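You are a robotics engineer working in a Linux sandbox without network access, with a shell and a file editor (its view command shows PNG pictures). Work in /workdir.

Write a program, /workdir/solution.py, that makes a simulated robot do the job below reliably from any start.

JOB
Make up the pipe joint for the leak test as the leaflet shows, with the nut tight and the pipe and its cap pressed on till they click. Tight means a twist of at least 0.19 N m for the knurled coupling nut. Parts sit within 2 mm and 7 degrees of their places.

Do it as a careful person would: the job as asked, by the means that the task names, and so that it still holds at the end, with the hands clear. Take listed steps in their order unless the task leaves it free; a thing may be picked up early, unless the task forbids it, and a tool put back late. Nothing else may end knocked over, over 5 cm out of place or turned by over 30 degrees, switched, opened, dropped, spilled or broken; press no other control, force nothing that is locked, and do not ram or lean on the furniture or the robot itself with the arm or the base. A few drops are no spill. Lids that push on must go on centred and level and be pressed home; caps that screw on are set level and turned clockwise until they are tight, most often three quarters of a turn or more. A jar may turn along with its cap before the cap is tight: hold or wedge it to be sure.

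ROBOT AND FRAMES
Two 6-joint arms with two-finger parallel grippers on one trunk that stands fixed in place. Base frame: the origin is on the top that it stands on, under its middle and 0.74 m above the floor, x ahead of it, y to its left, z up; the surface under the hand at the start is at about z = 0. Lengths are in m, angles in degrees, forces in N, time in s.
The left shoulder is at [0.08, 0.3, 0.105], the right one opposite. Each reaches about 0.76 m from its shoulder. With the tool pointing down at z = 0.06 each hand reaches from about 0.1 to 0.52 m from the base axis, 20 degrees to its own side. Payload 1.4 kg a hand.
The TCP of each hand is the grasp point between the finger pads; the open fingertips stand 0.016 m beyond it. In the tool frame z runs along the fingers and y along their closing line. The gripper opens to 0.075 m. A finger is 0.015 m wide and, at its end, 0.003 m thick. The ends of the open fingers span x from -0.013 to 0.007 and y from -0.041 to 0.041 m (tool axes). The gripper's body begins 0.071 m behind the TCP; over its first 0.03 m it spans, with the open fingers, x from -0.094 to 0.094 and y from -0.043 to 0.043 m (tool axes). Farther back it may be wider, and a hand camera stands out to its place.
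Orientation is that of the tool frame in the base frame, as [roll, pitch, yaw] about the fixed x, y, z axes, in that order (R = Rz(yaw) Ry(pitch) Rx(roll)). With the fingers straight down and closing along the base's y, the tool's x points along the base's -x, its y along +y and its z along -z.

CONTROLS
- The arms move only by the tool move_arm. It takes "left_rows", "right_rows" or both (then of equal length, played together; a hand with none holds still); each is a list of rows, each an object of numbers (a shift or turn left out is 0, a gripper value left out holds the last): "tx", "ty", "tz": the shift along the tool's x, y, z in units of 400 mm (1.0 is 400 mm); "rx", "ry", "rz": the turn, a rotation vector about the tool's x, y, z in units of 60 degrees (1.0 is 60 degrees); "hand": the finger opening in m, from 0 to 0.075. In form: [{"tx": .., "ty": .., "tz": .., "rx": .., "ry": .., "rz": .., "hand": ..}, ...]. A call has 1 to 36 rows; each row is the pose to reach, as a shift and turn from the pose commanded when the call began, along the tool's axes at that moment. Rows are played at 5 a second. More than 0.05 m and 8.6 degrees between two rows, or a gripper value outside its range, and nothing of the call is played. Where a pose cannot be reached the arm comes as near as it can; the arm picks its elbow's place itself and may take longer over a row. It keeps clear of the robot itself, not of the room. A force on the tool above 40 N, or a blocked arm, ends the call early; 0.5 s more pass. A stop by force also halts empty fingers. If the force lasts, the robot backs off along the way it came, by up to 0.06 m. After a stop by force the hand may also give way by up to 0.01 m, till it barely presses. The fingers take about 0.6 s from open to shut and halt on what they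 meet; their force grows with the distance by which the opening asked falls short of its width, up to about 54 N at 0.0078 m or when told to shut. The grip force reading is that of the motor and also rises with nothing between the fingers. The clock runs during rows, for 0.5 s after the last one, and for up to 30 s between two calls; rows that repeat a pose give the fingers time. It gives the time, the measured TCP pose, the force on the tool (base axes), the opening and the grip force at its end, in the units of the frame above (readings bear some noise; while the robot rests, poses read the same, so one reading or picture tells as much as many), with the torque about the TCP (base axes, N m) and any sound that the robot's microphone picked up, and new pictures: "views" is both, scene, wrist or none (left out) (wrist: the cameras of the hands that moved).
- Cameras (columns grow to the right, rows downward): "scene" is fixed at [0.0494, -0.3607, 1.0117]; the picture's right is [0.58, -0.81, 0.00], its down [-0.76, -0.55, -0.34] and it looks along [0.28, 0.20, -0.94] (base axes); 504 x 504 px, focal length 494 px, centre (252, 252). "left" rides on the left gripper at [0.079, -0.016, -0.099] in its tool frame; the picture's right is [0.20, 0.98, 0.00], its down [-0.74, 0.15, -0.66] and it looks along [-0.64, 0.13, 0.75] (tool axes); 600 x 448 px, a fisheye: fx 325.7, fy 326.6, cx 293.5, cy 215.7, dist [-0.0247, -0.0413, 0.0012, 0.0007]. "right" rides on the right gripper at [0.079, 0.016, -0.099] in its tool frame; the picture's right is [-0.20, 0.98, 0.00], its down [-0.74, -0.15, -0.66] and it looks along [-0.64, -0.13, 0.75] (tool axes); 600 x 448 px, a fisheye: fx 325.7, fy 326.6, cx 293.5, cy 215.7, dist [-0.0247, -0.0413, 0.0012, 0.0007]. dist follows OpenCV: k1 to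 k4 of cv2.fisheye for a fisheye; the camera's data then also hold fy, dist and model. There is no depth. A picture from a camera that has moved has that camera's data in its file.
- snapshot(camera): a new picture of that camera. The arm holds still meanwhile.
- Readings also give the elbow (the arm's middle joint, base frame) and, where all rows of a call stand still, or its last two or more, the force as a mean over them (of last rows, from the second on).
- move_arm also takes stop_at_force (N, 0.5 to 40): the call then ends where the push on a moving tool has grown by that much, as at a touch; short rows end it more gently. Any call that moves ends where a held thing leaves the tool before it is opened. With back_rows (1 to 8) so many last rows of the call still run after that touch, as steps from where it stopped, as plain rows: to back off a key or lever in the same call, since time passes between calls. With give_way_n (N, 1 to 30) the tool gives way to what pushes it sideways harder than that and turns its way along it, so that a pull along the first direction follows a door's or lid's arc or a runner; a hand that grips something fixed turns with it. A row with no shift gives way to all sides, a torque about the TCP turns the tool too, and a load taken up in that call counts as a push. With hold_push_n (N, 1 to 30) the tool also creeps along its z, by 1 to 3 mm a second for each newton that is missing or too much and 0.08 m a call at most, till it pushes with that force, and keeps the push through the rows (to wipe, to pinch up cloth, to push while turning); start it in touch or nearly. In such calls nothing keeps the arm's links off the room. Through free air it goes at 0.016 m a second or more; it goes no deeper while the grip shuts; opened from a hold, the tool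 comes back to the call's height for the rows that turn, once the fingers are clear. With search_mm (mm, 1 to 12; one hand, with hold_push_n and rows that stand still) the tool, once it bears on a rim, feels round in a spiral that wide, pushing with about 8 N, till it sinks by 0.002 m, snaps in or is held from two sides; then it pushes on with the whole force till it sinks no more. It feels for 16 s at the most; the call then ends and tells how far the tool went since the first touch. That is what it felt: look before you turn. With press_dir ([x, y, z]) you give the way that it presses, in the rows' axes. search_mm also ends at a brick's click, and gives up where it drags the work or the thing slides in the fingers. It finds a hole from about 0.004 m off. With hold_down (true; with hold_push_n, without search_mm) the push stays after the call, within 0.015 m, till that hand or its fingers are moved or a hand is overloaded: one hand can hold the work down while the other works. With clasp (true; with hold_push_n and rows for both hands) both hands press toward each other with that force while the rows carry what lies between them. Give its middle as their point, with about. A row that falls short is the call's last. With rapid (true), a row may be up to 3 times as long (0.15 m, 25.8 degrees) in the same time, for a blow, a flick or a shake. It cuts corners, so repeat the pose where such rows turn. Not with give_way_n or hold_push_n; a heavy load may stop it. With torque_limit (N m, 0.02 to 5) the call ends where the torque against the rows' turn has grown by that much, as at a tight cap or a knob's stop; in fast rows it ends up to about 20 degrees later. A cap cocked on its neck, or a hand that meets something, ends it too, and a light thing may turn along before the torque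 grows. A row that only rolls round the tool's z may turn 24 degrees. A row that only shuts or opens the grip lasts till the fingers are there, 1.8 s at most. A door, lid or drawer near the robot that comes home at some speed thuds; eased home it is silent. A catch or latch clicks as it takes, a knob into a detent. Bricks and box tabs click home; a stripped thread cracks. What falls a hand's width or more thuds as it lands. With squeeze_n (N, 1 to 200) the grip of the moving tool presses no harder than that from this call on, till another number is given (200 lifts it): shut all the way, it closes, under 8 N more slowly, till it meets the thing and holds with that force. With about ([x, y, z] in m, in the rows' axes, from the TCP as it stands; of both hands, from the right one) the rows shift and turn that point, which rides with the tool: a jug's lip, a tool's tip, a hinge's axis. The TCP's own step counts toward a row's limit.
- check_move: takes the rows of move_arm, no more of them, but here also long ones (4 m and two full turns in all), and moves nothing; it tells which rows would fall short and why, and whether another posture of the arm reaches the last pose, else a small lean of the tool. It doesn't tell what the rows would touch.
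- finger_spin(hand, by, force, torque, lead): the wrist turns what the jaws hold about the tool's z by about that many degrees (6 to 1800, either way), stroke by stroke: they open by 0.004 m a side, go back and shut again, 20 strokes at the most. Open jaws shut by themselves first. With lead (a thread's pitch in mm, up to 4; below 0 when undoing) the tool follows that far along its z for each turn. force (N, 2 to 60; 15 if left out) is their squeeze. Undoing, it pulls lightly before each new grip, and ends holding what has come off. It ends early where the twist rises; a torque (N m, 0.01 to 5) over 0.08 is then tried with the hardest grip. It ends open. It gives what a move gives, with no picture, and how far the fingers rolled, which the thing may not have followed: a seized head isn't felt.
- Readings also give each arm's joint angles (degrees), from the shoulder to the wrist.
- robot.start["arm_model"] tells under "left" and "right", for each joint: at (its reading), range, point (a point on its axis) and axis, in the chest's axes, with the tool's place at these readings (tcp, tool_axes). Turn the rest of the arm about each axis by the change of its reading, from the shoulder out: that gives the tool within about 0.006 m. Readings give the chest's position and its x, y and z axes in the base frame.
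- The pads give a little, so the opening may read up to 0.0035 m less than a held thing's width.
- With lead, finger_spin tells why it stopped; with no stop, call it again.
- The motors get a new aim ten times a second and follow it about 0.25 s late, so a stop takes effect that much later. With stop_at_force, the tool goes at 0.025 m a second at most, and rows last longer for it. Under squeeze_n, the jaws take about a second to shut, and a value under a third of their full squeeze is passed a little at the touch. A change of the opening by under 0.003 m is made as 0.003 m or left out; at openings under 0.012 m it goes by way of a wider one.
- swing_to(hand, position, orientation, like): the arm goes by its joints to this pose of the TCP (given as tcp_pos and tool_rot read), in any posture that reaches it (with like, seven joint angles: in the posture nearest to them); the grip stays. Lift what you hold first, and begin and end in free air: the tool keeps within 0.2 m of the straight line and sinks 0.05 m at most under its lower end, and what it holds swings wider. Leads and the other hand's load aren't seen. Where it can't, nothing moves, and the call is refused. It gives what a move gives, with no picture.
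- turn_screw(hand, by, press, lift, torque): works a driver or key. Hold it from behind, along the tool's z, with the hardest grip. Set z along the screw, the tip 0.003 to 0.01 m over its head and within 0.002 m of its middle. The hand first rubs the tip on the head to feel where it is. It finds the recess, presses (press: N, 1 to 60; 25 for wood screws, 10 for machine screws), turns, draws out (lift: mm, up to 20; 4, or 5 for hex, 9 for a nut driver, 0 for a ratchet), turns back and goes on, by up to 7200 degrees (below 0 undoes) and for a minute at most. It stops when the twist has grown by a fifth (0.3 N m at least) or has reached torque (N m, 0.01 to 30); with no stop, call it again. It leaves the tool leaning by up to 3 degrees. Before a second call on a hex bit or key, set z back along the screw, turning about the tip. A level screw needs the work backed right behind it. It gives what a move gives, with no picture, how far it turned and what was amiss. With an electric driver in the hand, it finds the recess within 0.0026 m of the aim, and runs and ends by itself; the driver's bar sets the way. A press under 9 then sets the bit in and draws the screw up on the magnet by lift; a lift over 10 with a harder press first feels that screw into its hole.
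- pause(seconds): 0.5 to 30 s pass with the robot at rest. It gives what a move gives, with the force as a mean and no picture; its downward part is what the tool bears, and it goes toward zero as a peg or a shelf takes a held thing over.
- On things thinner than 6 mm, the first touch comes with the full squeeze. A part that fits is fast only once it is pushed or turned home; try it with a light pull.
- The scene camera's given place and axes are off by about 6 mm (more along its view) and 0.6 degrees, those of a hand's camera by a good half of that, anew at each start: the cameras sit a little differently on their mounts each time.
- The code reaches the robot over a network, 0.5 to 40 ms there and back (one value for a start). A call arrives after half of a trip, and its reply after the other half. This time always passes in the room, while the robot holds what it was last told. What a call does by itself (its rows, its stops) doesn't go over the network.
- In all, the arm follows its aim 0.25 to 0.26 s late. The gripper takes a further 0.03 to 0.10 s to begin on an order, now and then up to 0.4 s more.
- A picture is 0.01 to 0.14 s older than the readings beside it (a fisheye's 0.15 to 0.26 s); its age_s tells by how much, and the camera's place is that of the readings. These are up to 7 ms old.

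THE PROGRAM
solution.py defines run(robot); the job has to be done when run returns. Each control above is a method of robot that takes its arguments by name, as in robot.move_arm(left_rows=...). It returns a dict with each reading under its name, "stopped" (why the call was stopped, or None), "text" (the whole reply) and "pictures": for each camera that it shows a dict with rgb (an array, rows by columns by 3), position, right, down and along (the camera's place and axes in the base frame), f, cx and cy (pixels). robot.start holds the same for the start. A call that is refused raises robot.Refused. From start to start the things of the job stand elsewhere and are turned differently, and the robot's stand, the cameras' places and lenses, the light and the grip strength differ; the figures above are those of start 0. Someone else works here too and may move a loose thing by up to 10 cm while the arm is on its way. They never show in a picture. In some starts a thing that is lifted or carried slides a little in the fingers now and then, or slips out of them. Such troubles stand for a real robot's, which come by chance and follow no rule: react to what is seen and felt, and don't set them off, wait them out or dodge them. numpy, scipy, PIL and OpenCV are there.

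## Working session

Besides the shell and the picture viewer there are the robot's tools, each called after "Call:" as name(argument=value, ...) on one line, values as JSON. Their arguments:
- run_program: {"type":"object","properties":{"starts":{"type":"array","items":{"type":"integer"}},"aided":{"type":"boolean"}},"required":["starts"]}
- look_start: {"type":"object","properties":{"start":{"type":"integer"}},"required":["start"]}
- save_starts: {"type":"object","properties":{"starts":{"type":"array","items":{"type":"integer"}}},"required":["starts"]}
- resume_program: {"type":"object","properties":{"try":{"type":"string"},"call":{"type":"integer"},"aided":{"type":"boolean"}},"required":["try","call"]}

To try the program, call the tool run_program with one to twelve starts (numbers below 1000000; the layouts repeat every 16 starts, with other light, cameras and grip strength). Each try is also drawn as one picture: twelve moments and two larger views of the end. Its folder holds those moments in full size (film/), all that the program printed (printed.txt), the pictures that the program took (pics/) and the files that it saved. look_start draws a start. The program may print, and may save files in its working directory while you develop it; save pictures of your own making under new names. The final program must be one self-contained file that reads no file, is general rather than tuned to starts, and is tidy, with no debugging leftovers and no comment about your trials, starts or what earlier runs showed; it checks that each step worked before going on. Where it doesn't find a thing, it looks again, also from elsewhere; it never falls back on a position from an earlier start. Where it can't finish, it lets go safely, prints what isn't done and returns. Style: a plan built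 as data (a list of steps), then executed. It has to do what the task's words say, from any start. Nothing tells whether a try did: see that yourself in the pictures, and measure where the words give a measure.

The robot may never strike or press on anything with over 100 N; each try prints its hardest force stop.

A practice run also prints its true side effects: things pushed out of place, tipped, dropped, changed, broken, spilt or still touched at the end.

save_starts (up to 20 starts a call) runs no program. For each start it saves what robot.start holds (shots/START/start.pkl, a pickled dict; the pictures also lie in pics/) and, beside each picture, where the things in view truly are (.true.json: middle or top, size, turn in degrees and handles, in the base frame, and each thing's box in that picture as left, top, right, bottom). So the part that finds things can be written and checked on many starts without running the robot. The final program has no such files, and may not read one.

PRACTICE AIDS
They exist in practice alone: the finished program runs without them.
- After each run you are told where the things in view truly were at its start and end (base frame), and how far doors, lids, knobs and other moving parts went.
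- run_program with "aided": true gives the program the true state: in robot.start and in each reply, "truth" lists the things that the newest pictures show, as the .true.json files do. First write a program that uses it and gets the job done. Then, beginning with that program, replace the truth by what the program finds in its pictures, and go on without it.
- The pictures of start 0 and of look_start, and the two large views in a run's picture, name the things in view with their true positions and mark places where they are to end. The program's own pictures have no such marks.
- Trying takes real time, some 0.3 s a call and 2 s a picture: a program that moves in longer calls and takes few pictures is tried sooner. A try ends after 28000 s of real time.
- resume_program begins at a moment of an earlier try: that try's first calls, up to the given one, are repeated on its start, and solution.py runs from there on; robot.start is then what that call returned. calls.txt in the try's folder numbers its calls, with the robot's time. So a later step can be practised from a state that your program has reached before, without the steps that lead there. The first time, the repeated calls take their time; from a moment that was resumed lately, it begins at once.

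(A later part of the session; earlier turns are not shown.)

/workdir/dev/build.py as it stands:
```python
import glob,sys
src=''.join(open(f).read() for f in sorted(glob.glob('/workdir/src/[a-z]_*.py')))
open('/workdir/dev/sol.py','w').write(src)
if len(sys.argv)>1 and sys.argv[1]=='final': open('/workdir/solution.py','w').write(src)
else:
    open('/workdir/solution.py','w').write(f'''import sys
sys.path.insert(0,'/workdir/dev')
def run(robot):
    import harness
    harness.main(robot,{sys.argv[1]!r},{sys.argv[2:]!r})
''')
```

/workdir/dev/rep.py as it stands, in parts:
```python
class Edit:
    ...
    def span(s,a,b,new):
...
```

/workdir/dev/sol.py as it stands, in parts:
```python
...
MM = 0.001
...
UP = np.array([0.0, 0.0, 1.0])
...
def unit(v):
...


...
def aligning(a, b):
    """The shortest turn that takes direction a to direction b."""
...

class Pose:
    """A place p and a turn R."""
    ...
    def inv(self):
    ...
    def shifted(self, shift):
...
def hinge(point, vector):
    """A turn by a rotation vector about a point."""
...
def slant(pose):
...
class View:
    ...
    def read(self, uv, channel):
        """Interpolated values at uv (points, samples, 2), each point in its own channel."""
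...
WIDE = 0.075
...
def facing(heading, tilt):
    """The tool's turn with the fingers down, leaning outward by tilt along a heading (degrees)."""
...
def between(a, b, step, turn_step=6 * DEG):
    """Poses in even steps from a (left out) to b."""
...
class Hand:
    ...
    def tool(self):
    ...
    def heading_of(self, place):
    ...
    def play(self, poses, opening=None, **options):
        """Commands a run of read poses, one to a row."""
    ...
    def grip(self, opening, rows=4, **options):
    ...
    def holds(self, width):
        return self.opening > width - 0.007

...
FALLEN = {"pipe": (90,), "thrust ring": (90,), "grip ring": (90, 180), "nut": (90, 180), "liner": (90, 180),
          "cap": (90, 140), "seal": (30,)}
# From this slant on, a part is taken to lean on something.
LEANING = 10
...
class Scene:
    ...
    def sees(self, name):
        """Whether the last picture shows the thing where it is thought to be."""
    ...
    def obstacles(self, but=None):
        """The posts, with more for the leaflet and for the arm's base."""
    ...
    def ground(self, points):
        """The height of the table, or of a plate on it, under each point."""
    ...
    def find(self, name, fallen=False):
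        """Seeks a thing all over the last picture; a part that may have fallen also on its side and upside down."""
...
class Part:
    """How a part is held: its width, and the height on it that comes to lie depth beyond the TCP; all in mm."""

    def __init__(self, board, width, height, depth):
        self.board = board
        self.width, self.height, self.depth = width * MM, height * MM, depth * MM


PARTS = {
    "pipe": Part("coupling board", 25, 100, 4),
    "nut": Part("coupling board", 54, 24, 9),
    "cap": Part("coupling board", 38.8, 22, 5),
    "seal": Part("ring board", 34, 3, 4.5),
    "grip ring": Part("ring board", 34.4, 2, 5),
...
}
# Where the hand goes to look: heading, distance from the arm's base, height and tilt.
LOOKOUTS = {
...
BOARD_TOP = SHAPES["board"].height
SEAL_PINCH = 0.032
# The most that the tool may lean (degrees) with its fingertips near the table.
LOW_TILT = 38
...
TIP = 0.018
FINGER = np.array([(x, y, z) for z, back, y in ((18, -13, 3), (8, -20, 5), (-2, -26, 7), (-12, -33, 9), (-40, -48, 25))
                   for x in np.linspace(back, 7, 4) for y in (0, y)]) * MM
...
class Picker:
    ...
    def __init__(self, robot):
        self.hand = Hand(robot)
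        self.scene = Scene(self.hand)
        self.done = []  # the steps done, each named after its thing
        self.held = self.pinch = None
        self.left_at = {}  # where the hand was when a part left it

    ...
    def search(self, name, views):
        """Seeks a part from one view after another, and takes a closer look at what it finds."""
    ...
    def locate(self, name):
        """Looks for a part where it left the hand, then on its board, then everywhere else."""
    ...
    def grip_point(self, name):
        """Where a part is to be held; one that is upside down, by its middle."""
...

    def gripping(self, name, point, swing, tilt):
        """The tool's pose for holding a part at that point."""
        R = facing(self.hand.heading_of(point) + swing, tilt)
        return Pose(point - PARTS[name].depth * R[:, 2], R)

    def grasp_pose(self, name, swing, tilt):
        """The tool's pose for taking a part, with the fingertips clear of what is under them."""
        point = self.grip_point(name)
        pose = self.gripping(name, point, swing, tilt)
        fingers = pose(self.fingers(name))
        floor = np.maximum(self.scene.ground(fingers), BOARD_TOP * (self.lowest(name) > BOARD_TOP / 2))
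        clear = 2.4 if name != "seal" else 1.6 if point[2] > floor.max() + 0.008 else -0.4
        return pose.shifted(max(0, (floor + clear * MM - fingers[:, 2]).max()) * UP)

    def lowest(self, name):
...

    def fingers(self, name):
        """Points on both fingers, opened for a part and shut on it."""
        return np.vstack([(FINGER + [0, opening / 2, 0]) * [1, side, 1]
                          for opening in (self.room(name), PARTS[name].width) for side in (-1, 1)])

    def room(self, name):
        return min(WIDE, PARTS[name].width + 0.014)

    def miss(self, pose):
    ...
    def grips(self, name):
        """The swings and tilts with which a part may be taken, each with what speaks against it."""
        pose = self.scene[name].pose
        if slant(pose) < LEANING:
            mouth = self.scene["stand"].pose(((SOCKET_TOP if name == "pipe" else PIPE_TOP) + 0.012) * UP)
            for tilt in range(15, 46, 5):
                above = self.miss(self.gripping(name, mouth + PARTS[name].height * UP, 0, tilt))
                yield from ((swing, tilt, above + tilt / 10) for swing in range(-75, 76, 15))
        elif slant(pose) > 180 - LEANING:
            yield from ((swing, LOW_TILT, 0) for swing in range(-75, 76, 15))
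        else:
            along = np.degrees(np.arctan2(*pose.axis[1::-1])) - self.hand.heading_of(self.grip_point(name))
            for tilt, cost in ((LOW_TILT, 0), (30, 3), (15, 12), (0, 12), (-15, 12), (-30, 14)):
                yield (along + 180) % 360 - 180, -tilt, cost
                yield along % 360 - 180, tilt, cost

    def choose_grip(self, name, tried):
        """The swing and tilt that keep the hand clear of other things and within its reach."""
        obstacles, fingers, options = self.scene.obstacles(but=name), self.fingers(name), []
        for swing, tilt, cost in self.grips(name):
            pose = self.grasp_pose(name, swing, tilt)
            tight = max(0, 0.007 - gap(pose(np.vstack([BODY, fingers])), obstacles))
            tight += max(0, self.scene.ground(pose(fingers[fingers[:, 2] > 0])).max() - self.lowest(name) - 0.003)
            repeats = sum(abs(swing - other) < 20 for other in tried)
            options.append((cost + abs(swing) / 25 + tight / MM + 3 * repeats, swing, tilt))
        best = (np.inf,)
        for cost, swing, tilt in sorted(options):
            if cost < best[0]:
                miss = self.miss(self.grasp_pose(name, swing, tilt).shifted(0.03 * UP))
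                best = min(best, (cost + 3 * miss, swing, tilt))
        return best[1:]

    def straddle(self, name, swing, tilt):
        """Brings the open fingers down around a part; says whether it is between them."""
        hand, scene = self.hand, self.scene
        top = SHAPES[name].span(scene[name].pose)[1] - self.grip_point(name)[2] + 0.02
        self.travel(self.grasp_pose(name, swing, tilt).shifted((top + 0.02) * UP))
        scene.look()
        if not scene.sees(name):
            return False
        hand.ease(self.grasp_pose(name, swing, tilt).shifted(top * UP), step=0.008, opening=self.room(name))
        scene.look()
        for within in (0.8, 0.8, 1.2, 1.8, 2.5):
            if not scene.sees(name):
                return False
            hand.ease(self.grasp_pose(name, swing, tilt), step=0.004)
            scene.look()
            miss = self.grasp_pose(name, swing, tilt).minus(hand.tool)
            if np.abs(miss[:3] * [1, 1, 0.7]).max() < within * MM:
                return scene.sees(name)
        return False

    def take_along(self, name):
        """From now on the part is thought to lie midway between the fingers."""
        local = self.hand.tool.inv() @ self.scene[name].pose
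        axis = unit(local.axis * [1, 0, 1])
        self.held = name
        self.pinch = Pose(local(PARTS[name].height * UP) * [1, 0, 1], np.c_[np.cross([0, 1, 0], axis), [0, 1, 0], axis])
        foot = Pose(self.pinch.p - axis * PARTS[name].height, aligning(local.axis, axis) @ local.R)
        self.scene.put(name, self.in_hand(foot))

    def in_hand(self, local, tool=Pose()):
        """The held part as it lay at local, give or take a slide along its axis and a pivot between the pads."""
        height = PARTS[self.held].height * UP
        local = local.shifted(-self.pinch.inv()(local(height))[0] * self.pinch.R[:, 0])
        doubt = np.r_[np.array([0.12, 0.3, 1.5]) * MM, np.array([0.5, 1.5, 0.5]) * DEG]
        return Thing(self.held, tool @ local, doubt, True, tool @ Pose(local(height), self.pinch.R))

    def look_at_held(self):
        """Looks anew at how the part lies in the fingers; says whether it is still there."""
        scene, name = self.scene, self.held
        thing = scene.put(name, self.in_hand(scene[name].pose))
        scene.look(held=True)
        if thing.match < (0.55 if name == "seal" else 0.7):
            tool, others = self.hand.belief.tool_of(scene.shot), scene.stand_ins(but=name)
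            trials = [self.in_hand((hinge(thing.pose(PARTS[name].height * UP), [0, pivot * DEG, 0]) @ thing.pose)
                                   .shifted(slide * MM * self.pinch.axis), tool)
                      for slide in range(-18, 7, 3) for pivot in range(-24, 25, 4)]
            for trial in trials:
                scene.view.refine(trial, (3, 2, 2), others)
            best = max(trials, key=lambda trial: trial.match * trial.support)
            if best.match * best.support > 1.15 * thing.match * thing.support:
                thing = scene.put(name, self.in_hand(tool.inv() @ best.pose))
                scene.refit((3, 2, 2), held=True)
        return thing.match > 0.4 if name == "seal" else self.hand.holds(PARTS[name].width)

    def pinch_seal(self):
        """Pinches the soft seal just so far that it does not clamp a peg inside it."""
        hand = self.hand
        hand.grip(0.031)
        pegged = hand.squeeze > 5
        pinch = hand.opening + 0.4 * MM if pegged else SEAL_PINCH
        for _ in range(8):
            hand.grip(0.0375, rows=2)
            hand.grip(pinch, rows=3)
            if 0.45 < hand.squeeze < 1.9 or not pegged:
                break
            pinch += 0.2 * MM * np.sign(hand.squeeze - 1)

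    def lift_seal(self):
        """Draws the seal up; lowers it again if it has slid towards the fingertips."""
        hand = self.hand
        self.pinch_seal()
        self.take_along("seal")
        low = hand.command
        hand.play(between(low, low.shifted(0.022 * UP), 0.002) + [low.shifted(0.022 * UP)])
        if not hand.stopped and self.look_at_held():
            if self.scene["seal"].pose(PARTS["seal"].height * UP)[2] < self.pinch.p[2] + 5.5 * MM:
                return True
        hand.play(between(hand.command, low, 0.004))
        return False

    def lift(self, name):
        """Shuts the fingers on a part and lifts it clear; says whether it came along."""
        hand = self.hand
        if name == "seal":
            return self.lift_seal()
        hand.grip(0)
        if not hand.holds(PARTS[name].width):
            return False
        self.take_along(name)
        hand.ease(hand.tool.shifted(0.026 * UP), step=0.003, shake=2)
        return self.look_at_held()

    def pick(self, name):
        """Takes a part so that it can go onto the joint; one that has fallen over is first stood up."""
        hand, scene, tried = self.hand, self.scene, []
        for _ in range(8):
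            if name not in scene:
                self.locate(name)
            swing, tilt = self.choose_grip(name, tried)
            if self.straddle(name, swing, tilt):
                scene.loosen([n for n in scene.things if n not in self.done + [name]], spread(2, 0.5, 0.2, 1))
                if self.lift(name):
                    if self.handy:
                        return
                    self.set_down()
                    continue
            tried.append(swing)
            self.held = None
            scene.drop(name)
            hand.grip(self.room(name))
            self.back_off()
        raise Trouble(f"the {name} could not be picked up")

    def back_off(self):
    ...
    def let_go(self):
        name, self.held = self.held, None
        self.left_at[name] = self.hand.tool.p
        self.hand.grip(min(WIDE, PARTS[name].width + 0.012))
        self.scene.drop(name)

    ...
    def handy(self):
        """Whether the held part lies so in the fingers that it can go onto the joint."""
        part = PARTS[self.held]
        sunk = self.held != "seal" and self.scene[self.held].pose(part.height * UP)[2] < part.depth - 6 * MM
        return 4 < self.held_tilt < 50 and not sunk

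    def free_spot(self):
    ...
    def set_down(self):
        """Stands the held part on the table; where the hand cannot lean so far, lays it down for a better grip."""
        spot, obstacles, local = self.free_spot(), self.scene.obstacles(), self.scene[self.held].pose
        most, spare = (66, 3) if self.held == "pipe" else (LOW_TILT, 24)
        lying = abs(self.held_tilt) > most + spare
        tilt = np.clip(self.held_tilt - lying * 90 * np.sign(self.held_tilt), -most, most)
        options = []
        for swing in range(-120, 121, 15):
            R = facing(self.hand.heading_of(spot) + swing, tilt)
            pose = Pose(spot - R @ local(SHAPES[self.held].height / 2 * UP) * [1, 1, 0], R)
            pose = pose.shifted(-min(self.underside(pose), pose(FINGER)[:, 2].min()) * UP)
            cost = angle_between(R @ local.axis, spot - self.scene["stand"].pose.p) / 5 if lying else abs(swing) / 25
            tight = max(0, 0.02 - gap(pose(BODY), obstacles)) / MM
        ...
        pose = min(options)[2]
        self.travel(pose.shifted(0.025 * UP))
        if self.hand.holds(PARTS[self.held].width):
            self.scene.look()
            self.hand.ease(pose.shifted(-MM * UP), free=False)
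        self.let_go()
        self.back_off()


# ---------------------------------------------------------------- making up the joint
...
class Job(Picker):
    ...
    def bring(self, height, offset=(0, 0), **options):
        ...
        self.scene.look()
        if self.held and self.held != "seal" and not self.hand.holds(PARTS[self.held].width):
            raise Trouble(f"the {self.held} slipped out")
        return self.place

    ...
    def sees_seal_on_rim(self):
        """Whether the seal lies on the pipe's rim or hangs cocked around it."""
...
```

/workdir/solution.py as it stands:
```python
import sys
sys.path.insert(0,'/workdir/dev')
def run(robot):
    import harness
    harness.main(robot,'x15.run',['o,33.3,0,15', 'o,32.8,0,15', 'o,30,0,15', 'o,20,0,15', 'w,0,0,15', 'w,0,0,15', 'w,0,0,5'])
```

View /workdir/pics/o.png

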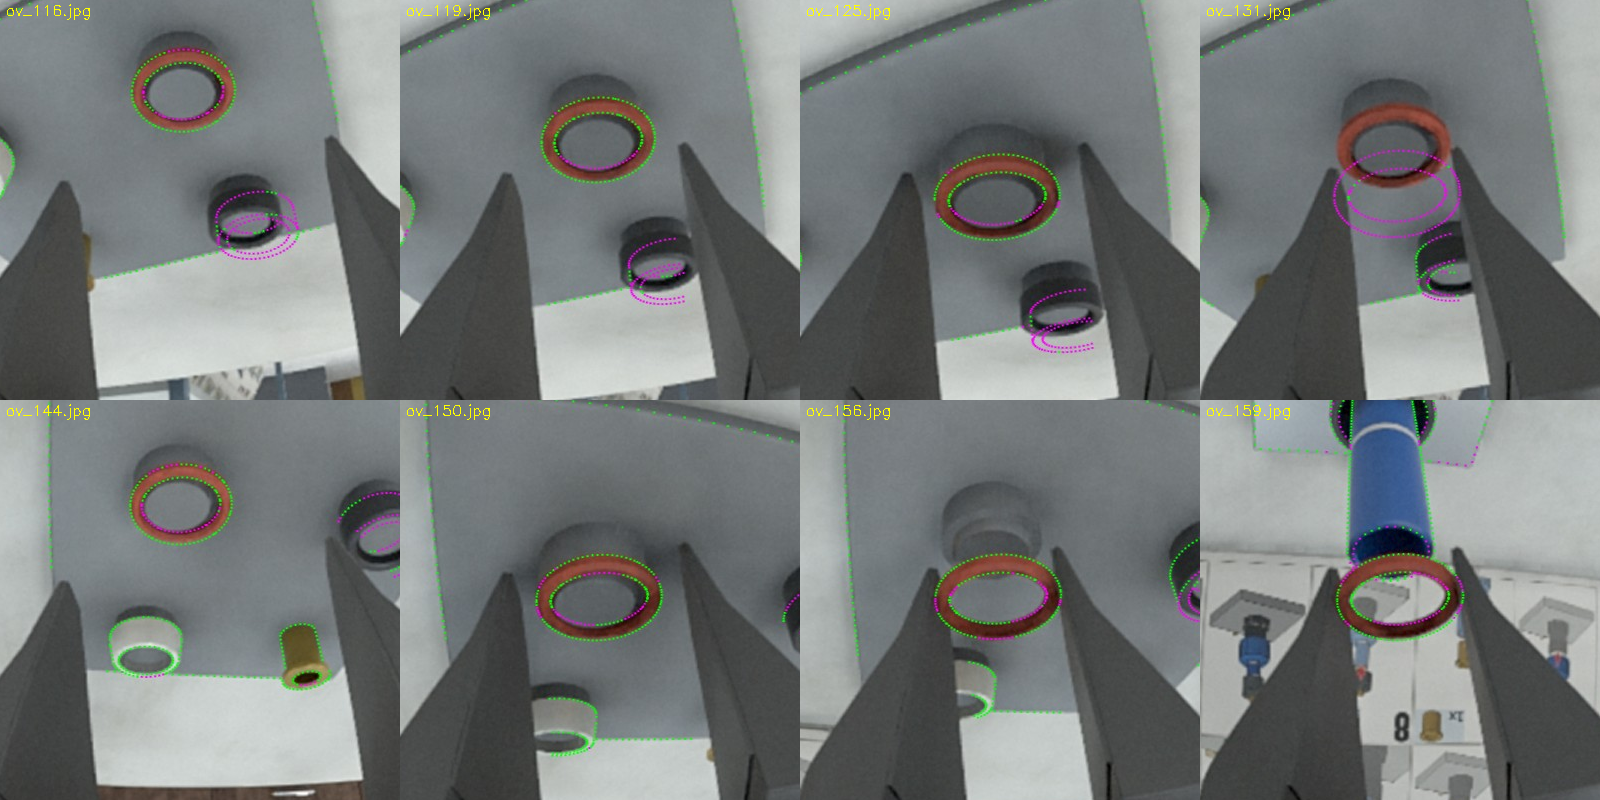

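```bash
cd /workdir/dev; cat sl.py; python - <<'EOF'
import glob,re
rows=[]
for f in sorted(glob.glob('/workdir/runs/0[4-6]*/log.txt')):
    L=open(f).read().split('\n')
    for i,l in enumerate(L):
        if l.startswith('  > lift seal'):
            k=i
            while k>0 and 'straddle seal' not in L[k]: k-=1
            g=[re.search(r'hand (0\.\d+).* o (\S+) (\S+)',x) for x in L[k:i]];g=[tuple(map(float,m.groups())) for m in g if m]
            after=[re.search(r' o (0\S+) (\S+)',x) for x in L[k:i] if 'move_arm 12' in x or 'pause' in x]
            if not g: continue
            rows.append((round(g[-1][1]*1e3,1),g[-1][2],round(g[-1][0]*1e3,1),round(g[0][1]*1e3,1),g[0][2],l.split()[-1],f.split('/')[-2],[(round(float(m[1])*1e3,1),float(m[2])) for m in after if m][:2]))
for r in sorted(rows): print(*r)
EOF
```

```text
"""jumps of the true foot height against the believed one while held; tries per pick; pecks"""
import sys,re,glob
for f in sorted(glob.glob('/workdir/runs/%03d_*/log.txt'%int(sys.argv[1]))):
    out=[];prev=None;n=0;cnt={}
    for l in open(f):
        m=re.match(r'#(\d+)',l)
        if m: n=int(m.group(1))
        m=re.search(r'HELD (.*) loc \[(.*?)\] tilt (\S+) foot \[(.*?)\] T\(\S+ \S+ z(\S+) t(\d+)',l)
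        if m:
            loc=[float(x) for x in m.group(2).split()];d=float(m.group(5))-float(m.group(4).split()[2])
            cur=(m.group(1),d,loc[2],int(m.group(6)))
            if prev and prev[0]==cur[0] and (abs(cur[1]-prev[1])>2.4 or abs(cur[2]-prev[2])>1.2) or (not prev or prev[0]!=cur[0]) and abs(d+0.7)>2.2:
                out.append('%s@%d d%.1f z%.1f t%d'%(cur[0][:4],n,d,cur[2],cur[3]))
            prev=cur
        if 'straddle' in l and 'False' in l: out.append('miss '+l.split()[2][:4]+'@%d'%n)
        if l.startswith('#') and 'hand 0.0310' in l: cnt['seal']=cnt.get('seal',0)+1
        if 'TROUBLE' in l: out.append(l.strip())
    print(f.split('/')[-2],cnt,' | '.join(out)[:600])
31.9 0.7 32.0 30.8 0.5 False 069_start91 [(31.9, 0.0), (31.9, 0.1)]
32.2 0.1 32.0 31.1 1.2 False 069_start91 [(32.2, 0.0), (32.2, 0.0)]
32.2 1.7 32.0 31.1 0.9 False 069_start91 [(31.9, 0.0), (31.9, 0.0)]
32.5 0.2 32.8 31.0 0.3 False 052_start67 [(32.5, 0.0), (32.5, 0.1)]
32.5 0.6 32.6 32.2 12.2 True 051_start63 [(32.5, 0.7), (32.5, 0.5)]
32.5 0.8 32.8 31.2 1.0 False 051_start67 [(32.3, 0.0), (32.3, 0.0)]
32.5 1.1 32.6 32.2 6.8 True 066_start77 [(32.5, 1.0), (32.5, 1.5)]
32.5 1.5 32.6 32.2 7.4 True 057_start72 [(32.5, 0.9), (32.5, 0.5)]
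32.5 1.6 32.6 32.2 8.3 False 066_start77 [(32.2, 0.1), (32.2, 0.1)]
32.5 1.7 32.6 32.2 9.0 True 051_start64 [(32.2, 0.5), (32.2, 0.4)]
32.7 0.5 32.8 30.6 0.9 True 052_start67 [(32.9, 0.4), (32.9, 0.9)]
32.7 0.9 32.7 32.1 15.6 True 050_start57 [(32.7, 0.9), (32.7, 0.9)]
32.8 0.5 32.9 32.3 9.1 True 046_start36 [(32.8, 0.6), (32.8, 0.8)]
32.8 1.8 32.8 32.4 9.1 True 051_start68 [(32.6, 0.8), (32.6, 0.0)]
32.9 0.0 32.8 30.8 0.8 False 051_start67 [(32.9, 0.0), (32.9, 0.0)]
32.9 0.6 33.0 32.4 8.8 True 066_start84 [(32.9, 0.8), (32.9, 0.3)]
32.9 0.7 32.7 32.5 9.0 True 046_start37 [(32.9, 0.8), (32.9, 1.3)]
32.9 0.7 32.8 30.6 0.2 False 051_start67 [(32.7, 0.0), (32.7, 0.1)]
32.9 0.8 32.8 32.2 14.9 True 066_start79 [(32.9, 0.8), (32.9, 1.3)]
32.9 0.9 32.6 32.4 9.1 True 051_start59 [(32.9, 1.2), (32.9, 1.2)]
32.9 0.9 33.0 32.4 8.6 True 050_start50 [(32.9, 0.5), (32.9, 0.4)]
32.9 1.1 32.7 32.5 10.7 False 066_start77 [(32.9, 0.0), (32.9, 0.1)]
32.9 1.1 33.1 32.5 7.6 True 066_start82 [(32.9, 0.6), (32.9, 1.1)]
32.9 1.2 32.6 32.4 8.9 False 046_start36 [(32.8, 0.9), (32.8, 0.1)]
33.0 0.5 32.9 32.3 9.6 True 066_start75 [(33.0, 0.2), (33.0, 0.1)]
33.0 0.5 32.9 32.5 9.1 True 050_start52 [(33.0, 1.0), (33.0, 1.5)]
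33.0 0.7 32.9 32.3 9.3 True 046_start43 [(33.0, 0.5), (33.0, 0.4)]
33.0 0.7 32.9 32.3 12.0 True 046_start47 [(33.0, 1.1), (33.0, 0.9)]
33.0 0.8 33.2 32.6 8.6 True 051_start69 [(33.0, 0.5), (33.0, 1.0)]
33.0 1.0 33.2 32.6 9.4 True 066_start78 [(33.0, 0.6), (33.0, 0.3)]
33.0 1.2 32.8 32.2 15.0 False 051_start63 [(32.8, 0.0), (32.8, 0.1)]
33.0 1.8 32.9 32.5 7.8 False 051_start64 [(32.5, 0.3), (32.5, 0.9)]
33.1 0.1 32.8 30.8 0.5 False 051_start67 [(32.9, 0.1), (32.9, 0.0)]
33.1 0.1 32.8 31.2 0.4 False 051_start67 [(33.1, 0.0), (33.1, 0.1)]
33.1 0.1 32.8 31.2 0.8 False 051_start67 [(33.1, 0.0), (33.1, 0.1)]
33.1 0.1 32.8 31.2 1.0 False 051_start67 [(33.1, 0.2), (33.1, 0.1)]
33.1 0.1 32.8 31.4 1.4 False 051_start67 [(33.1, 0.0), (33.1, 0.0)]
33.1 0.5 32.8 31.0 0.5 False 051_start67 [(33.1, 0.4), (33.1, 1.0)]
33.1 0.6 32.8 31.0 0.9 False 051_start67 [(33.1, 0.3), (33.1, 1.0)]
33.1 0.6 32.8 31.2 0.3 False 051_start67 [(33.1, 0.2), (33.1, 0.1)]
33.1 0.6 33.0 32.4 13.9 True 051_start62 [(33.1, 0.9), (33.1, 1.3)]
33.1 0.6 33.1 32.7 9.3 True 046_start46 [(33.1, 0.7), (33.1, 0.5)]
33.1 0.7 32.9 32.5 9.0 False 066_start80 [(33.1, 0.4), (33.1, 0.0)]
33.1 0.7 33.0 32.4 10.5 True 051_start61 [(33.1, 1.2), (33.1, 0.5)]
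33.1 0.7 33.0 32.4 14.7 True 051_start65 [(33.1, 1.2), (33.1, 1.3)]
33.1 0.7 33.1 32.7 13.8 True 046_start42 [(33.1, 0.7), (33.1, 0.8)]
33.1 0.7 33.3 32.7 9.5 True 046_start41 [(33.1, 0.7), (33.1, 0.9)]
33.1 0.8 33.0 32.4 8.0 True 051_start66 [(33.1, 0.7), (33.1, 0.8)]
33.1 0.8 33.0 32.4 13.9 True 050_start53 [(33.1, 0.8), (33.1, 1.3)]
33.1 0.9 33.2 32.6 8.5 True 046_start39 [(33.1, 0.7), (33.1, 1.0)]
33.1 0.9 33.3 32.7 9.4 True 050_start41 [(33.1, 1.1), (33.1, 1.0)]
33.1 1.0 33.0 32.4 14.8 True 050_start48 [(33.1, 0.7), (33.1, 1.1)]
33.1 1.4 32.8 31.2 1.2 False 051_start67 [(33.1, 0.0), (33.1, 0.1)]
33.1 1.7 33.0 32.8 9.2 True 066_start81 [(32.8, 0.9), (32.8, 1.7)]
33.2 0.6 33.0 32.4 14.1 True 066_start74 [(33.2, 0.9), (33.2, 0.7)]
33.2 1.0 33.0 32.4 16.3 False 050_start57 [(33.2, 0.1), (32.9, 0.1)]
33.2 1.2 33.1 32.5 10.4 True 046_start45 [(33.2, 0.4), (33.2, 1.2)]
33.3 0.0 32.8 31.2 0.8 False 051_start67 [(33.3, 0.0), (33.3, 0.1)]
33.3 0.1 32.8 31.0 0.4 False 051_start67 [(33.3, 0.7), (33.3, 0.1)]
33.3 0.1 32.8 31.2 0.2 False 051_start67 [(33.1, 0.1), (33.1, 0.0)]
33.3 0.3 32.8 31.2 0.5 False 051_start67 [(33.3, 0.1), (33.3, 0.8)]
33.3 0.3 32.8 31.2 0.5 False 051_start67 [(33.3, 0.7), (33.3, 0.2)]
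33.3 0.4 32.8 31.0 0.6 False 051_start67 [(33.3, 0.6), (33.3, 0.8)]
33.3 0.5 32.8 31.0 0.0 False 051_start67 [(33.3, 0.7), (33.3, 0.6)]
33.3 0.5 32.8 31.2 0.4 False 051_start67 [(33.3, 1.1), (33.3, 0.3)]
33.3 0.5 33.2 32.6 10.0 True 051_start70 [(33.3, 0.5), (33.3, 1.2)]
33.3 0.5 33.2 32.8 9.3 True 050_start58 [(33.3, 0.3), (33.3, 1.1)]
33.3 0.5 33.4 32.8 10.1 True 065_start72 [(33.3, 0.5), (33.3, 0.6)]
33.3 0.6 33.1 32.5 15.6 True 050_start55 [(33.3, 1.4), (33.3, 1.3)]
33.3 0.7 32.8 31.2 0.4 False 051_start67 [(33.1, 0.2), (33.3, 0.8)]
33.3 0.7 33.2 32.6 8.7 True 050_start49 [(33.3, 1.2), (33.3, 0.6)]
33.3 0.7 33.2 32.6 10.6 True 066_start73 [(33.3, 0.5), (33.3, 0.6)]
33.3 0.7 33.3 32.7 10.3 True 046_start40 [(33.3, 1.0), (33.3, 1.4)]
33.3 0.9 33.4 32.8 9.9 True 050_start54 [(33.3, 0.3), (33.3, 0.5)]
33.3 1.0 32.8 31.0 1.7 True 052_start67 [(33.3, 1.4), (33.3, 1.6)]
33.3 1.0 33.2 32.6 15.4 True 046_start38 [(33.3, 0.9), (33.3, 1.5)]
33.3 1.3 33.4 32.8 11.3 False 057_start72 [(33.3, 0.1), (33.3, 0.0)]
33.3 1.5 33.3 32.7 13.9 True 066_start76 [(33.3, 0.4), (33.3, 0.1)]
33.4 0.1 32.8 31.2 0.9 False 051_start67 [(32.5, 0.1), (32.5, 0.1)]
33.4 0.8 33.3 32.9 15.4 True 066_start80 [(33.4, 0.8), (33.4, 0.8)]
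33.4 0.9 33.4 32.8 10.3 True 050_start56 [(33.4, 0.3), (33.4, 1.0)]
33.4 1.0 33.0 32.8 11.7 False 046_start39 [(33.2, 0.2), (33.2, 0.2)]
33.5 0.5 33.0 32.8 11.5 True 056_start71 [(33.5, 0.1), (33.5, 0.1)]
33.5 0.6 33.5 32.9 9.7 True 051_start60 [(33.5, 0.7), (33.5, 0.7)]
33.6 0.0 32.8 31.2 1.3 False 051_start67 [(32.7, 0.1), (32.7, 0.1)]
33.6 0.6 33.1 32.9 9.7 False 051_start67 [(32.9, 0.0), (32.9, 0.1)]
33.6 0.7 33.4 32.8 14.0 True 050_start51 [(33.6, 0.6), (33.6, 0.6)]
33.6 1.3 33.2 32.8 13.6 True 046_start44 [(33.6, 0.9), (33.6, 0.8)]
33.7 0.9 33.3 32.7 14.1 True 066_start83 [(33.7, 1.1), (33.7, 0.9)]
```

```bash
cd /workdir/runs; grep -l "slipped out" 0[4-6]*/printed.txt | while read f; do echo $f: $(cat $f | tr '\n' ' ' | cut -c1-330); done; echo; grep -h -o -E "(stopped|heard)[^|]*" 0[4-6]*/log.txt | sed -E 's/[0-9.]+/N/g' | sort | uniq -c | sort -rn | head -20
```

```text
040_start1/printed.txt: TROUBLE 3 the thrust ring slipped out
040_start13/printed.txt: TROUBLE 2 the seal slipped out
051_start60/printed.txt: Trouble with the step 'push the liner into the pipe': the liner slipped out. Trouble with the step 'push the liner into the pipe': the liner was not found. Trouble with the step 'push the liner into the pipe': the liner was not found. Trouble with the step 'push the liner into the pipe': the liner was not found. Not done ['liner
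052_start67/printed.txt: Trouble with the step 'lay the seal on the pipe': the seal slipped out. Trouble with the step 'push the seal home with the thrust ring': the thrust ring would not go on.
061_start71/printed.txt: in main getattr(importlib.import_module(name),fn or 'run')(REC,*args) ~~~~~~~~~~~~~~~~~~~~~~~~~~~~~~~~~~~~~~~~~~~~~~~~~~^^^^^^^^^^^ File "/workdir/dev/x11.py", line 7, in run job.lay_seal('seal') ~~~~~~~~~~~~^^^^^^^^ File "/workdir/dev/sol.py", line 1742, in lay_seal self.fetch(name, PIPE_TOP + 0.015)
066_start80/printed.txt: Trouble with the step 'push the liner into the pipe': the liner slipped out.
067_start89/printed.txt: Trouble with the step 'press the cap on till it clicks': the cap slipped out. Trouble with the step 'press the cap on till it clicks': the cap was not found. Trouble with the step 'press the cap on till it clicks': the cap was not found. Trouble with the step 'press the cap on till it clicks': the cap could not be picked up. Not
067_start91/printed.txt: Trouble with the step 'lay the seal on the pipe': the seal slipped out. Trouble with the step 'lay the seal on the pipe': the seal was not found. Trouble with the step 'lay the seal on the pipe': the seal was not found. Trouble with the step 'lay the seal on the pipe': the seal was not found. Not done: lay the seal on the pipe;

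    106 heard: snap
     14 stopped in row N (right hand): the held thing left the tool; the commanded pose is now the measured one
      2 heard: thud 
      2 heard: thud
      1 stopped in row N (right hand): the force on the tool passed its limit at N N (the readings are from after the stop); the commanded pose is now the measured one
      1 heard: thud, thud, thud, thud 
```

```bash
cd /workdir/runs; cat 067_start89/calls.txt | sed -n 1,5p | cut -c1-200; grep -n -i -E "left|slip|thud" 067_start*/calls.txt | cut -c1-220 | head -20
```

```text
1 1.1 s pause
2 1.1 s snapshot
3 2.8 s move_arm
4 6.0 s move_arm
5 7.0 s pause
```

```bash
cd /workdir/runs; grep -n "held thing left" 0[4-6]*/log.txt | sed -E 's/F \[.*\] o/ o/; s/; the commanded.*//' | cut -c1-220; for r in 040_start1 040_start13 051_start60 052_start67 066_start80; do n=$(grep -n "held thing left" $r/log.txt | head -1 | cut -d: -f1); echo == $r; [ -n "$n" ] && sed -n "$((n-4)),$((n+4))p" $r/log.txt | cut -c1-200; done
```

```text
040_start1/log.txt:327:#214 move_arm 36 {}  t 306.8 [0.356, -0.1963, 0.1849]  o 0.0 41.2 heard: thud, thud, thud, thud | stopped in row 18 (right hand): the held thing left the tool
046_start41/log.txt:208:#133 move_arm 11 {}  t 177.9 [0.3641, -0.1968, 0.1802]  o 0.0327 4.0 stopped in row 7 (right hand): the held thing left the tool
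046_start42/log.txt:186:#118 move_arm 10 {}  t 161.1 [0.3673, -0.194, 0.1747]  o 0.0331 0.3 stopped in row 4 (right hand): the held thing left the tool
049_start41/log.txt:130:#243 move_arm 15 {}  t 338.9 [0.3502, -0.2035, 0.1455]  o 0.0278 2.8 stops so far: 1, the hardest at 40 N | stopped in row 13 (right hand): the held thing left the tool
051_start60/log.txt:602:#417 move_arm 18 {}  t 602.8 [0.3559, -0.0115, 0.1342]  o 0.0 39.2 stopped in row 7 (right hand): the held thing left the tool
052_start67/log.txt:1101:#917 move_arm 4 {}  t 1412.7 [0.2414, -0.2123, 0.093]  o 0.0272 1.3 stopped in row 4 (right hand): the held thing left the tool
056_start72/log.txt:69:#41 move_arm 9 {}  t 57.0 [0.3946, -0.3165, 0.1163]  o 0.0 41.8 stopped in row 9 (right hand): the held thing left the tool
063_start60/log.txt:325:#645 move_arm 18 {}  t 966.0 [0.3921, -0.3157, 0.0661]  o 0.0 39.2 stopped in row 18 (right hand): the held thing left the tool
063_start60/log.txt:495:#760 move_arm 16 {}  t 1155.8 [0.397, -0.3146, 0.064]  o 0.0 39.9 heard: thud | stopped in row 16 (right hand): the held thing left the tool
063_start60/log.txt:533:#786 move_arm 17 {}  t 1198.1 [0.368, -0.3186, 0.0472]  o 0.0 40.0 stopped in row 9 (right hand): the held thing left the tool
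064_start60/log.txt:139:#519 move_arm 26 {}  t 758.8 [0.2329, -0.0737, 0.1522]  o 0.0 38.9 stopped in row 5 (right hand): the held thing left the tool
064_start60/log.txt:268:#607 move_arm 17 {}  t 913.0 [0.2375, -0.0819, 0.0547]  o 0.0 38.9 stopped in row 8 (right hand): the held thing left the tool
066_start79/log.txt:154:#93 move_arm 3 {} hand 0.0326 t 124.0 [0.3508, 0.0387, 0.0284]  o 0.0329 3.3 stopped in row 3 (right hand): the held thing left the tool
066_start80/log.txt:713:#497 move_arm 18 {}  t 751.6 [0.4135, 0.0225, 0.1047]  o 0.0 42.0 stopped in row 5 (right hand): the held thing left the tool
== 040_start1
#211 move_arm 15 {}  t 301.1 [0.3632, -0.1955, 0.1839] F [-0.9, -0.4, 1.1] T [-0.02, 0.07, 0.01] o 0.0325 53.9 
#212 pause  {'seconds': 0.5}  t 302.1 [0.3632, -0.1955, 0.1839] F [-1.3, -0.3, 2.5] T [-0.03, 0.04, 0.0] o 0.0325 53.5 
#213 snapshot  {'camera': 'right'}  t None None F None T None o None None taken
    look pipe:0.82/84 thrust:0.62/135 HELD thrust ring loc [-0.04 -0.12 13.59] tilt 1.2 foot [  1.05  -0.03 159.97] T(368 -200 z159 t2 y-98)
#214 move_arm 36 {}  t 306.8 [0.356, -0.1963, 0.1849] F [0.7, -0.3, 1.4] T [-0.04, 0.0, 0.05] o 0.0 41.2 heard: thud, thud, thud, thud | stopped in row 18 (right hand): the held thing left the tool; t
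#215 pause  {'seconds': 0.5}  t 307.8 [0.356, -0.1965, 0.1849] F [0.2, -1.1, 2.4] T [0.0, 0.0, 0.02] o 0.0 40.9 heard: thud
#216 snapshot  {'camera': 'right'}  t None None F None T None o None None taken
    look pipe:0.97/71 thrust:0.62/135 HELD thrust ring loc [-0.04 -0.12 13.59] tilt 0.6 foot [ -6.78  -0.02 160.64] T(-503 -746 z-743 t90 y88)
TROUBLE the thrust ring slipped out
== 040_start13
== 051_start60
#416 snapshot  {'camera': 'right'}  t None None F None T None o None None taken
    look liner:0.92/101 HELD liner loc [ 0.55  0.12 10.62] tilt 0.7 foot [182.99 270.9   33.67] T(390 118 z33 t0 y-90)
  > lift liner -> True
  > pick liner -> None
#417 move_arm 18 {}  t 602.8 [0.3559, -0.0115, 0.1342] F [-1.3, -0.3, -1.4] T [0.0, -0.04, 0.0] o 0.0 39.2 stopped in row 7 (right hand): the held thing left the tool; the commanded pose is now the me
#418 pause  {'seconds': 0.5}  t 603.9 [0.3559, -0.0116, 0.1343] F [-0.5, -0.3, -1.0] T [0.0, 0.0, -0.02] o 0.0 38.7 
#419 snapshot  {'camera': 'right'}  t None None F None T None o None None taken
    look liner:0.09/10 HELD liner loc [ 0.58  0.12 10.6 ] tilt 0.9 foot [108.47 158.53  96.6 ] T(427 -25 z-7 t84 y178)
TROUBLE the liner slipped out
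== 052_start67
#915 pause  {'seconds': 0.5}  t 1410.6 [0.2432, -0.2104, 0.0892] F [-4.2, -2.9, 23.8] T [0.25, -0.39, -0.04] o 0.0281 4.4 
#916 snapshot  {'camera': 'right'}  t None None F None T None o None None taken
    look stand:0.83/100 cap:0.94/44 grip r:1.00/58 liner:1.00/42 
  > slide 0.087 8 26 -> 0.07460982076415815
#917 move_arm 4 {}  t 1412.7 [0.2414, -0.2123, 0.093] F [-1.1, -0.6, 2.6] T [0.14, 0.06, 0.01] o 0.0272 1.3 stopped in row 4 (right hand): the held thing left the tool; the commanded pose is now the m
#918 move_arm 4 {} hand 0.0500 t 1414.3 [0.241, -0.2115, 0.0929] F [-0.8, -0.7, 1.3] T [0.01, -0.03, 0.01] o 0.0502 0.2 
  > tamp thrust ring -> None
    sealT(267 -200 z81 t173 y119) thrust ringT(267 -200 z85 t7 y-111)
== checkpoint 3 call 918
== 066_start80
#496 snapshot  {'camera': 'right'}  t None None F None T None o None None taken
    look liner:0.87/99 HELD liner loc [-1.25 -0.07 10.58] tilt 1.6 foot [167.66 280.11  30.75] T(438 119 z30 t2 y-90)
  > lift liner -> True
  > pick liner -> None
#497 move_arm 18 {}  t 751.6 [0.4135, 0.0225, 0.1047] F [0.0, 0.7, 0.2] T [0.0, 0.0, -0.02] o 0.0 42.0 stopped in row 5 (right hand): the held thing left the tool; the commanded pose is now the measur
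#498 pause  {'seconds': 0.5}  t 752.6 [0.4134, 0.0224, 0.1048] F [-0.4, 0.7, -0.7] T [-0.03, 0.01, 0.0] o 0.0 41.3 
#499 snapshot  {'camera': 'right'}  t None None F None T None o None None taken
    look liner:0.04/4 HELD liner loc [-1.23 -0.07 10.57] tilt 1.0 foot [117.79 198.34  70.59] T(424 72 z8 t0 y-97)
TROUBLE the liner slipped out
```

```bash
cd /workdir/dev; cat rep.py; cp -r ../src src70; python - <<'EOF'
from rep import Edit
e=Edit('g_job')
e('''    """How a part is held: its width, and the height on it that comes to lie depth beyond the TCP; all in mm."""

    def __init__(self, board, width, height, depth):
        self.board = board
        self.width, self.height, self.depth = width * MM, height * MM, depth * MM
''','''    """How a part is held: its width, and the height on it that comes to lie depth beyond the TCP; all in mm.

    Its axis lies midway between the fingers, or aside by so much.
    """

    def __init__(self, board, width, height, depth, aside=0):
        self.board = board
        self.width, self.height, self.depth, self.aside = np.array([width, height, depth, aside]) * MM
        self.room = min(WIDE, self.width + 0.014)
''')
e('''# Where the hand goes to look:''','''# The seal can only be pinched from outside while a peg fills it; where it lies free, it is taken by its wall.
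SEAL_PINCH, SEAL_WALL = 0.033, Part("ring board", 6, 3, 15, aside=-14)
# Where the hand goes to look:''')
e('SEAL_PINCH = 0.032\n','')
e('''        self.held = self.pinch = None
''','''        self.part = self.held = self.pinch = None
''')
e('''    def gripping(self, name, point, swing, tilt):
        """The tool's pose for holding a part at that point."""
        R = facing(self.hand.heading_of(point) + swing, tilt)
        return Pose(point - PARTS[name].depth * R[:, 2], R)
''','''    def gripping(self, point, swing, tilt):
        """The tool's pose for holding the part at that point."""
        R = facing(self.hand.heading_of(point) + swing, tilt)
        return Pose(point - R @ [0, self.part.aside, self.part.depth], R)
''')
e("pose = self.gripping(name, point, swing, tilt)\n        fingers = pose(self.fingers(name))","pose = self.gripping(point, swing, tilt)\n        fingers = pose(self.fingers)")
e('''    def fingers(self, name):
        """Points on both fingers, opened for a part and shut on it."""
        return np.vstack([(FINGER + [0, opening / 2, 0]) * [1, side, 1]
                          for opening in (self.room(name), PARTS[name].width) for side in (-1, 1)])

    def room(self, name):
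        return min(WIDE, PARTS[name].width + 0.014)
''','''    def lies_flat(self, name):
        pose = self.scene[name].pose
        return slant(pose) < LEANING and self.lowest(name) < self.scene.ground(pose.p[None])[0] + 0.007

    @property
    def fingers(self):
        """Points on both fingers, opened for the part and shut on it."""
        return np.vstack([(FINGER + [0, opening / 2, 0]) * [1, side, 1]
                          for opening in (self.part.room, self.part.width) for side in (-1, 1)])

    @property
    def soft(self):
        """Whether the part is only pinched, so that the fingers cannot feel it."""
        return self.part is PARTS["seal"]
''')
e("self.gripping(name, mouth + PARTS[name].height * UP, 0, tilt)","self.gripping(mouth + self.part.height * UP, 0, tilt)")
e("self.scene.obstacles(but=name), self.fingers(name), []","self.scene.obstacles(but=name), self.fingers, []")
e("step=0.008, opening=self.room(name))","step=0.008, opening=self.part.room)")
e('''        """From now on the part is thought to lie midway between the fingers."""
        local = self.hand.tool.inv() @ self.scene[name].pose
        axis = unit(local.axis * [1, 0, 1])
        self.held = name
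        self.pinch = Pose(local(PARTS[name].height * UP) * [1, 0, 1], np.c_[np.cross([0, 1, 0], axis), [0, 1, 0], axis])
        foot = Pose(self.pinch.p - axis * PARTS[name].height, aligning(local.axis, axis) @ local.R)
''','''        """From now on the part is thought to lie squarely between the fingers."""
        local = self.hand.tool.inv() @ self.scene[name].pose
        axis, (x, _, z) = unit(local.axis * [1, 0, 1]), local(self.part.height * UP)
        self.held = name
        self.pinch = Pose([x, self.part.aside, z], np.c_[np.cross([0, 1, 0], axis), [0, 1, 0], axis])
        foot = Pose(self.pinch.p - axis * self.part.height, aligning(local.axis, axis) @ local.R)
''')
e("        height = PARTS[self.held].height * UP\n        local = local.shifted","        height = self.part.height * UP\n        local = local.shifted")
e("hinge(thing.pose(PARTS[name].height * UP), [0, pivot","hinge(thing.pose(self.part.height * UP), [0, pivot")
e('''        return thing.match > 0.4 if name == "seal" else self.hand.holds(PARTS[name].width)
''','''        return thing.match > 0.4 and self.depth < TIP + 2 * MM if self.soft else self.hand.holds(self.part.width)

    @property
    def depth(self):
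        """How far beyond the TCP the held part lies."""
        return self.scene[self.held].pose(self.part.height * UP)[2]
''')
e.span("    def pinch_seal(self):","    def lift(self, name):",'''    def pinch_seal(self):
        """Pinches the soft seal so lightly that it stays round and does not clamp a peg inside it."""
        hand = self.hand
        hand.grip(0.031)
        pegged = hand.squeeze > 5
        pinch = hand.opening + 0.4 * MM if pegged else SEAL_PINCH
        for _ in range(8):
            hand.grip(0.0375, rows=2)
            hand.grip(pinch, rows=3)
            excess = (hand.squeeze - 1.175) / 0.725 if pegged else (SEAL_PINCH - hand.opening) / (0.35 * MM)
            if abs(excess) < 1:
                break
            pinch += 0.2 * MM * np.sign(excess)

    def lift_seal(self):
        """Draws the pinched seal up; lowers it again if it has slid towards the fingertips."""
        hand = self.hand
        self.pinch_seal()
        self.take_along("seal")
        low = hand.command
        hand.play(between(low, low.shifted(0.022 * UP), 0.002) + [low.shifted(0.022 * UP)])
        if not self.look_at_held():
            return False
        slid = self.depth > self.pinch.p[2] + 5.5 * MM
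        if slid:
            hand.play(between(hand.command, low, 0.004))
        return not slid

''')
e('''        if name == "seal":
            return self.lift_seal()
        hand.grip(0)
        if not hand.holds(PARTS[name].width):''','''        if self.soft:
            return self.lift_seal()
        hand.grip(0)
        if not hand.holds(self.part.width):''')
e('''                self.locate(name)
            swing, tilt''','''                self.locate(name)
            self.part = SEAL_WALL if name == "seal" and self.lies_flat(name) else PARTS[name]
            swing, tilt''')
e("            hand.grip(self.room(name))\n","            hand.grip(self.part.room)\n")
e("self.hand.grip(min(WIDE, PARTS[name].width + 0.012))","self.hand.grip(min(WIDE, self.part.width + 0.012))")
e('''        part = PARTS[self.held]
        sunk = self.held != "seal" and self.scene[self.held].pose(part.height * UP)[2] < part.depth - 6 * MM
        return 4 < self.held_tilt < 50 and not sunk
''','''        return 4 < self.held_tilt < 50 and (self.held == "seal" or self.depth > self.part.depth - 6 * MM)
''')
e("if self.hand.holds(PARTS[self.held].width):","if self.hand.holds(self.part.width):")
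e=Edit('e_hand')
e("return self.opening > width - 0.007","return self.opening > max(width - 0.007, width / 3)")
e=Edit('h_joint')
e('''if self.held and self.held != "seal" and not self.hand.holds(PARTS[self.held].width):''','''if self.held and not self.hand.holds(self.part.width):''')
e('''        self.let_go()
        if not self.sees_seal_on_rim():''','''        self.let_go()
        if not self.soft:
            self.back_off()
        if not self.sees_seal_on_rim():''')
e=Edit('f_scene')
e('"seal": (30,)','"seal": (30, 90)')
EOF
grep -n "PARTS\[" ../src/*.py | cut -c1-170; python build.py final; time python same.py 066_80
```

```text
class Edit:
    def __init__(s,name): s.p='/workdir/src/'+name+'.py';s.s=open(s.p).read()
    def __call__(s,a,b):
        assert s.s.count(a)==1,(s.s.count(a),a)
        s.s=s.s.replace(a,b);open(s.p,'w').write(s.s);return s
    def span(s,a,b,new):
        i=s.s.index(a);j=s.s.index(b,i);s.s=s.s[:i]+new+s.s[j:];open(s.p,'w').write(s.s);return s
../src/g_job.py:112:        scene, board = self.scene, PARTS[name].board
../src/g_job.py:138:        return thing.pose((thing.shape.height / 2 if slant(thing.pose) > 120 else PARTS[name].height) * UP)
../src/g_job.py:170:        return self.part is PARTS["seal"]
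../src/g_job.py:313:            self.part = SEAL_WALL if name == "seal" and self.lies_flat(name) else PARTS[name]
93 640 worst row difference 0Traceback (most recent call last):
  File "/workdir/dev/same.py", line 22, in <module>
    try: S.run(r)
         ~~~~~^^^
  File "/workdir/solution.py", line 1977, in run
    left = execute(job, PLAN)
  File "/workdir/solution.py", line 1967, in execute
    step.action(job, step.name)
    ~~~~~~~~~~~^^^^^^^^^^^^^^^^
  File "/workdir/solution.py", line 1855, in lay_seal
    self.fetch(name, PIPE_TOP + 0.015)
    ~~~~~~~~~~^^^^^^^^^^^^^^^^^^^^^^^^
  File "/workdir/solution.py", line 1696, in fetch
    self.pick(name)
    ~~~~~~~~~^^^^^^
  File "/workdir/solution.py", line 1534, in pick
    hand.grip(self.part.room)
    ~~~~~~~~~^^^^^^^^^^^^^^^^
  File "/workdir/solution.py", line 964, in grip
    self.play([self.command] * rows, opening, **options)
    ~~~~~~~~~^^^^^^^^^^^^^^^^^^^^^^^^^^^^^^^^^^^^^^^^^^^
  File "/workdir/solution.py", line 918, in play
    self.call("move_arm", right_rows=rows, **options)
    ~~~~~~~~~^^^^^^^^^^^^^^^^^^^^^^^^^^^^^^^^^^^^^^^^
  File "/workdir/solution.py", line 880, in call
    self.note(getattr(self.robot, control)(**arguments))
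              ~~~~~~~~~~~~~~~~~~~~~~~~~~~~^^^^^^^^^^^^^
  File "/workdir/dev/same.py", line 16, in call
    assert a.shape==b.shape,(n,a.shape,b.shape)
           ^^^^^^^^^^^^^^^^
AssertionError: (93, (4, 7), (6, 6))

real	0m11.583s
user	0m10.995s
sys	0m0.268s
```

```bash
cd /workdir/dev; python - <<'EOF'
from rep import Edit
e=Edit('g_job')
e("        if not self.look_at_held():\n            return False\n        slid","        if hand.stopped or not self.look_at_held():\n            return False\n        slid")
e('''                    self.set_down()
                    continue
''','''                    self.set_down()
                    continue
                self.left_at[name] = hand.tool.p
''')
e('''                if scene.sees(name) or scene.find(name, fallen=True):
                    return True''','''                if scene.sees(name) or scene.find(name, fallen=True):
                    self.left_at[name] = self.grip_point(name)
                    return True''')
e("# where the hand was when a part left it","# where to look first for a part that is no longer in its place")
e('"""Looks for a part where it left the hand, then on its board, then everywhere else."""','"""Looks for a part where it was left, then on its board, then everywhere else."""')
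EOF
python build.py x13.run 91 3 pipe; ls /workdir/shots | tr '\n' ' '
```

```text
0 1 10 1000 1001 1002 1003 1004 1005 1006 1007 1008 1009 1010 1011 1012 1013 1014 1015 1016 1017 1018 1019 1020 1021 1022 1023 1024 1025 1026 1027 1028 1029 1030 1031 1032 1033 1034 1035 1036 1037 1038 1039 1040 1041 1042 1043 1044 1045 1046 1047 1048 1049 1050 1051 1052 1053 1054 1055 1056 1057 1058 11 12 13 14 15 16 17 18 19 2 20 21 22 23 24 25 26 27 28 29 3 30 31 32 33 34 35 4 5 6 7 72 8 89 9 91 95 
```

Call:
resume_program(try="067_start91", call=147, aided=true)

```text
start 91: the program ran to its end; ended at 1557 s after 766 calls; force stops 0; side effects: none; picture: runs/072_start91/film.png
truly, at the start (base frame, m): fitting stand middle [0.38, -0.2, 0.043], turned -90.0 degrees; rubber seal middle [0.35, 0.04, 0.023], turned -90.0 degrees; thrust ring middle [0.35, 0.12, 0.022], turned -90.0 degrees; grip ring middle [0.44, 0.04, 0.023], turned -90.0 degrees; pipe liner middle [0.453, 0.136, 0.022], turned -65.0 degrees; marked pipe middle [0.425, -0.511, 0.068], turned -69.0 degrees; knurled coupling nut middle [0.359, -0.529, 0.029], turned 3.0 degrees; push-on cap middle [0.339, -0.44, 0.031], turned 56.0 degrees; coupling board middle [0.364, -0.491, 0.014], turned -69.0 degrees; ring board middle [0.395, 0.08, 0.012], turned -90.0 degrees
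truly, at the end (base frame, m): fitting stand middle [0.38, -0.2, 0.043], turned -90.0 degrees; rubber seal middle [0.368, -0.2, 0.073], turned 156.0 degrees; thrust ring middle [0.367, -0.2, 0.081], turned -124.0 degrees; grip ring middle [0.465, 0.081, 0.023], turned -88.0 degrees; pipe liner middle [0.473, 0.175, 0.022], turned -63.0 degrees; marked pipe middle [0.367, -0.2, 0.1], turned -24.0 degrees; knurled coupling nut middle [0.359, -0.529, 0.029], turned 3.0 degrees; push-on cap middle [0.339, -0.44, 0.031], turned 56.0 degrees; ring board middle [0.419, 0.121, 0.012], turned -88.0 degrees; pipe joint leaflet middle [0.607, -0.199, 0.133], turned -90.0 degrees; coupling board middle [0.364, -0.491, 0.014], turned -69.0 degrees
Trouble with the step 'lay the seal on the pipe': the seal could not be picked up.
Trouble with the step 'lay the seal on the pipe': the seal could not be picked up.
left []
```

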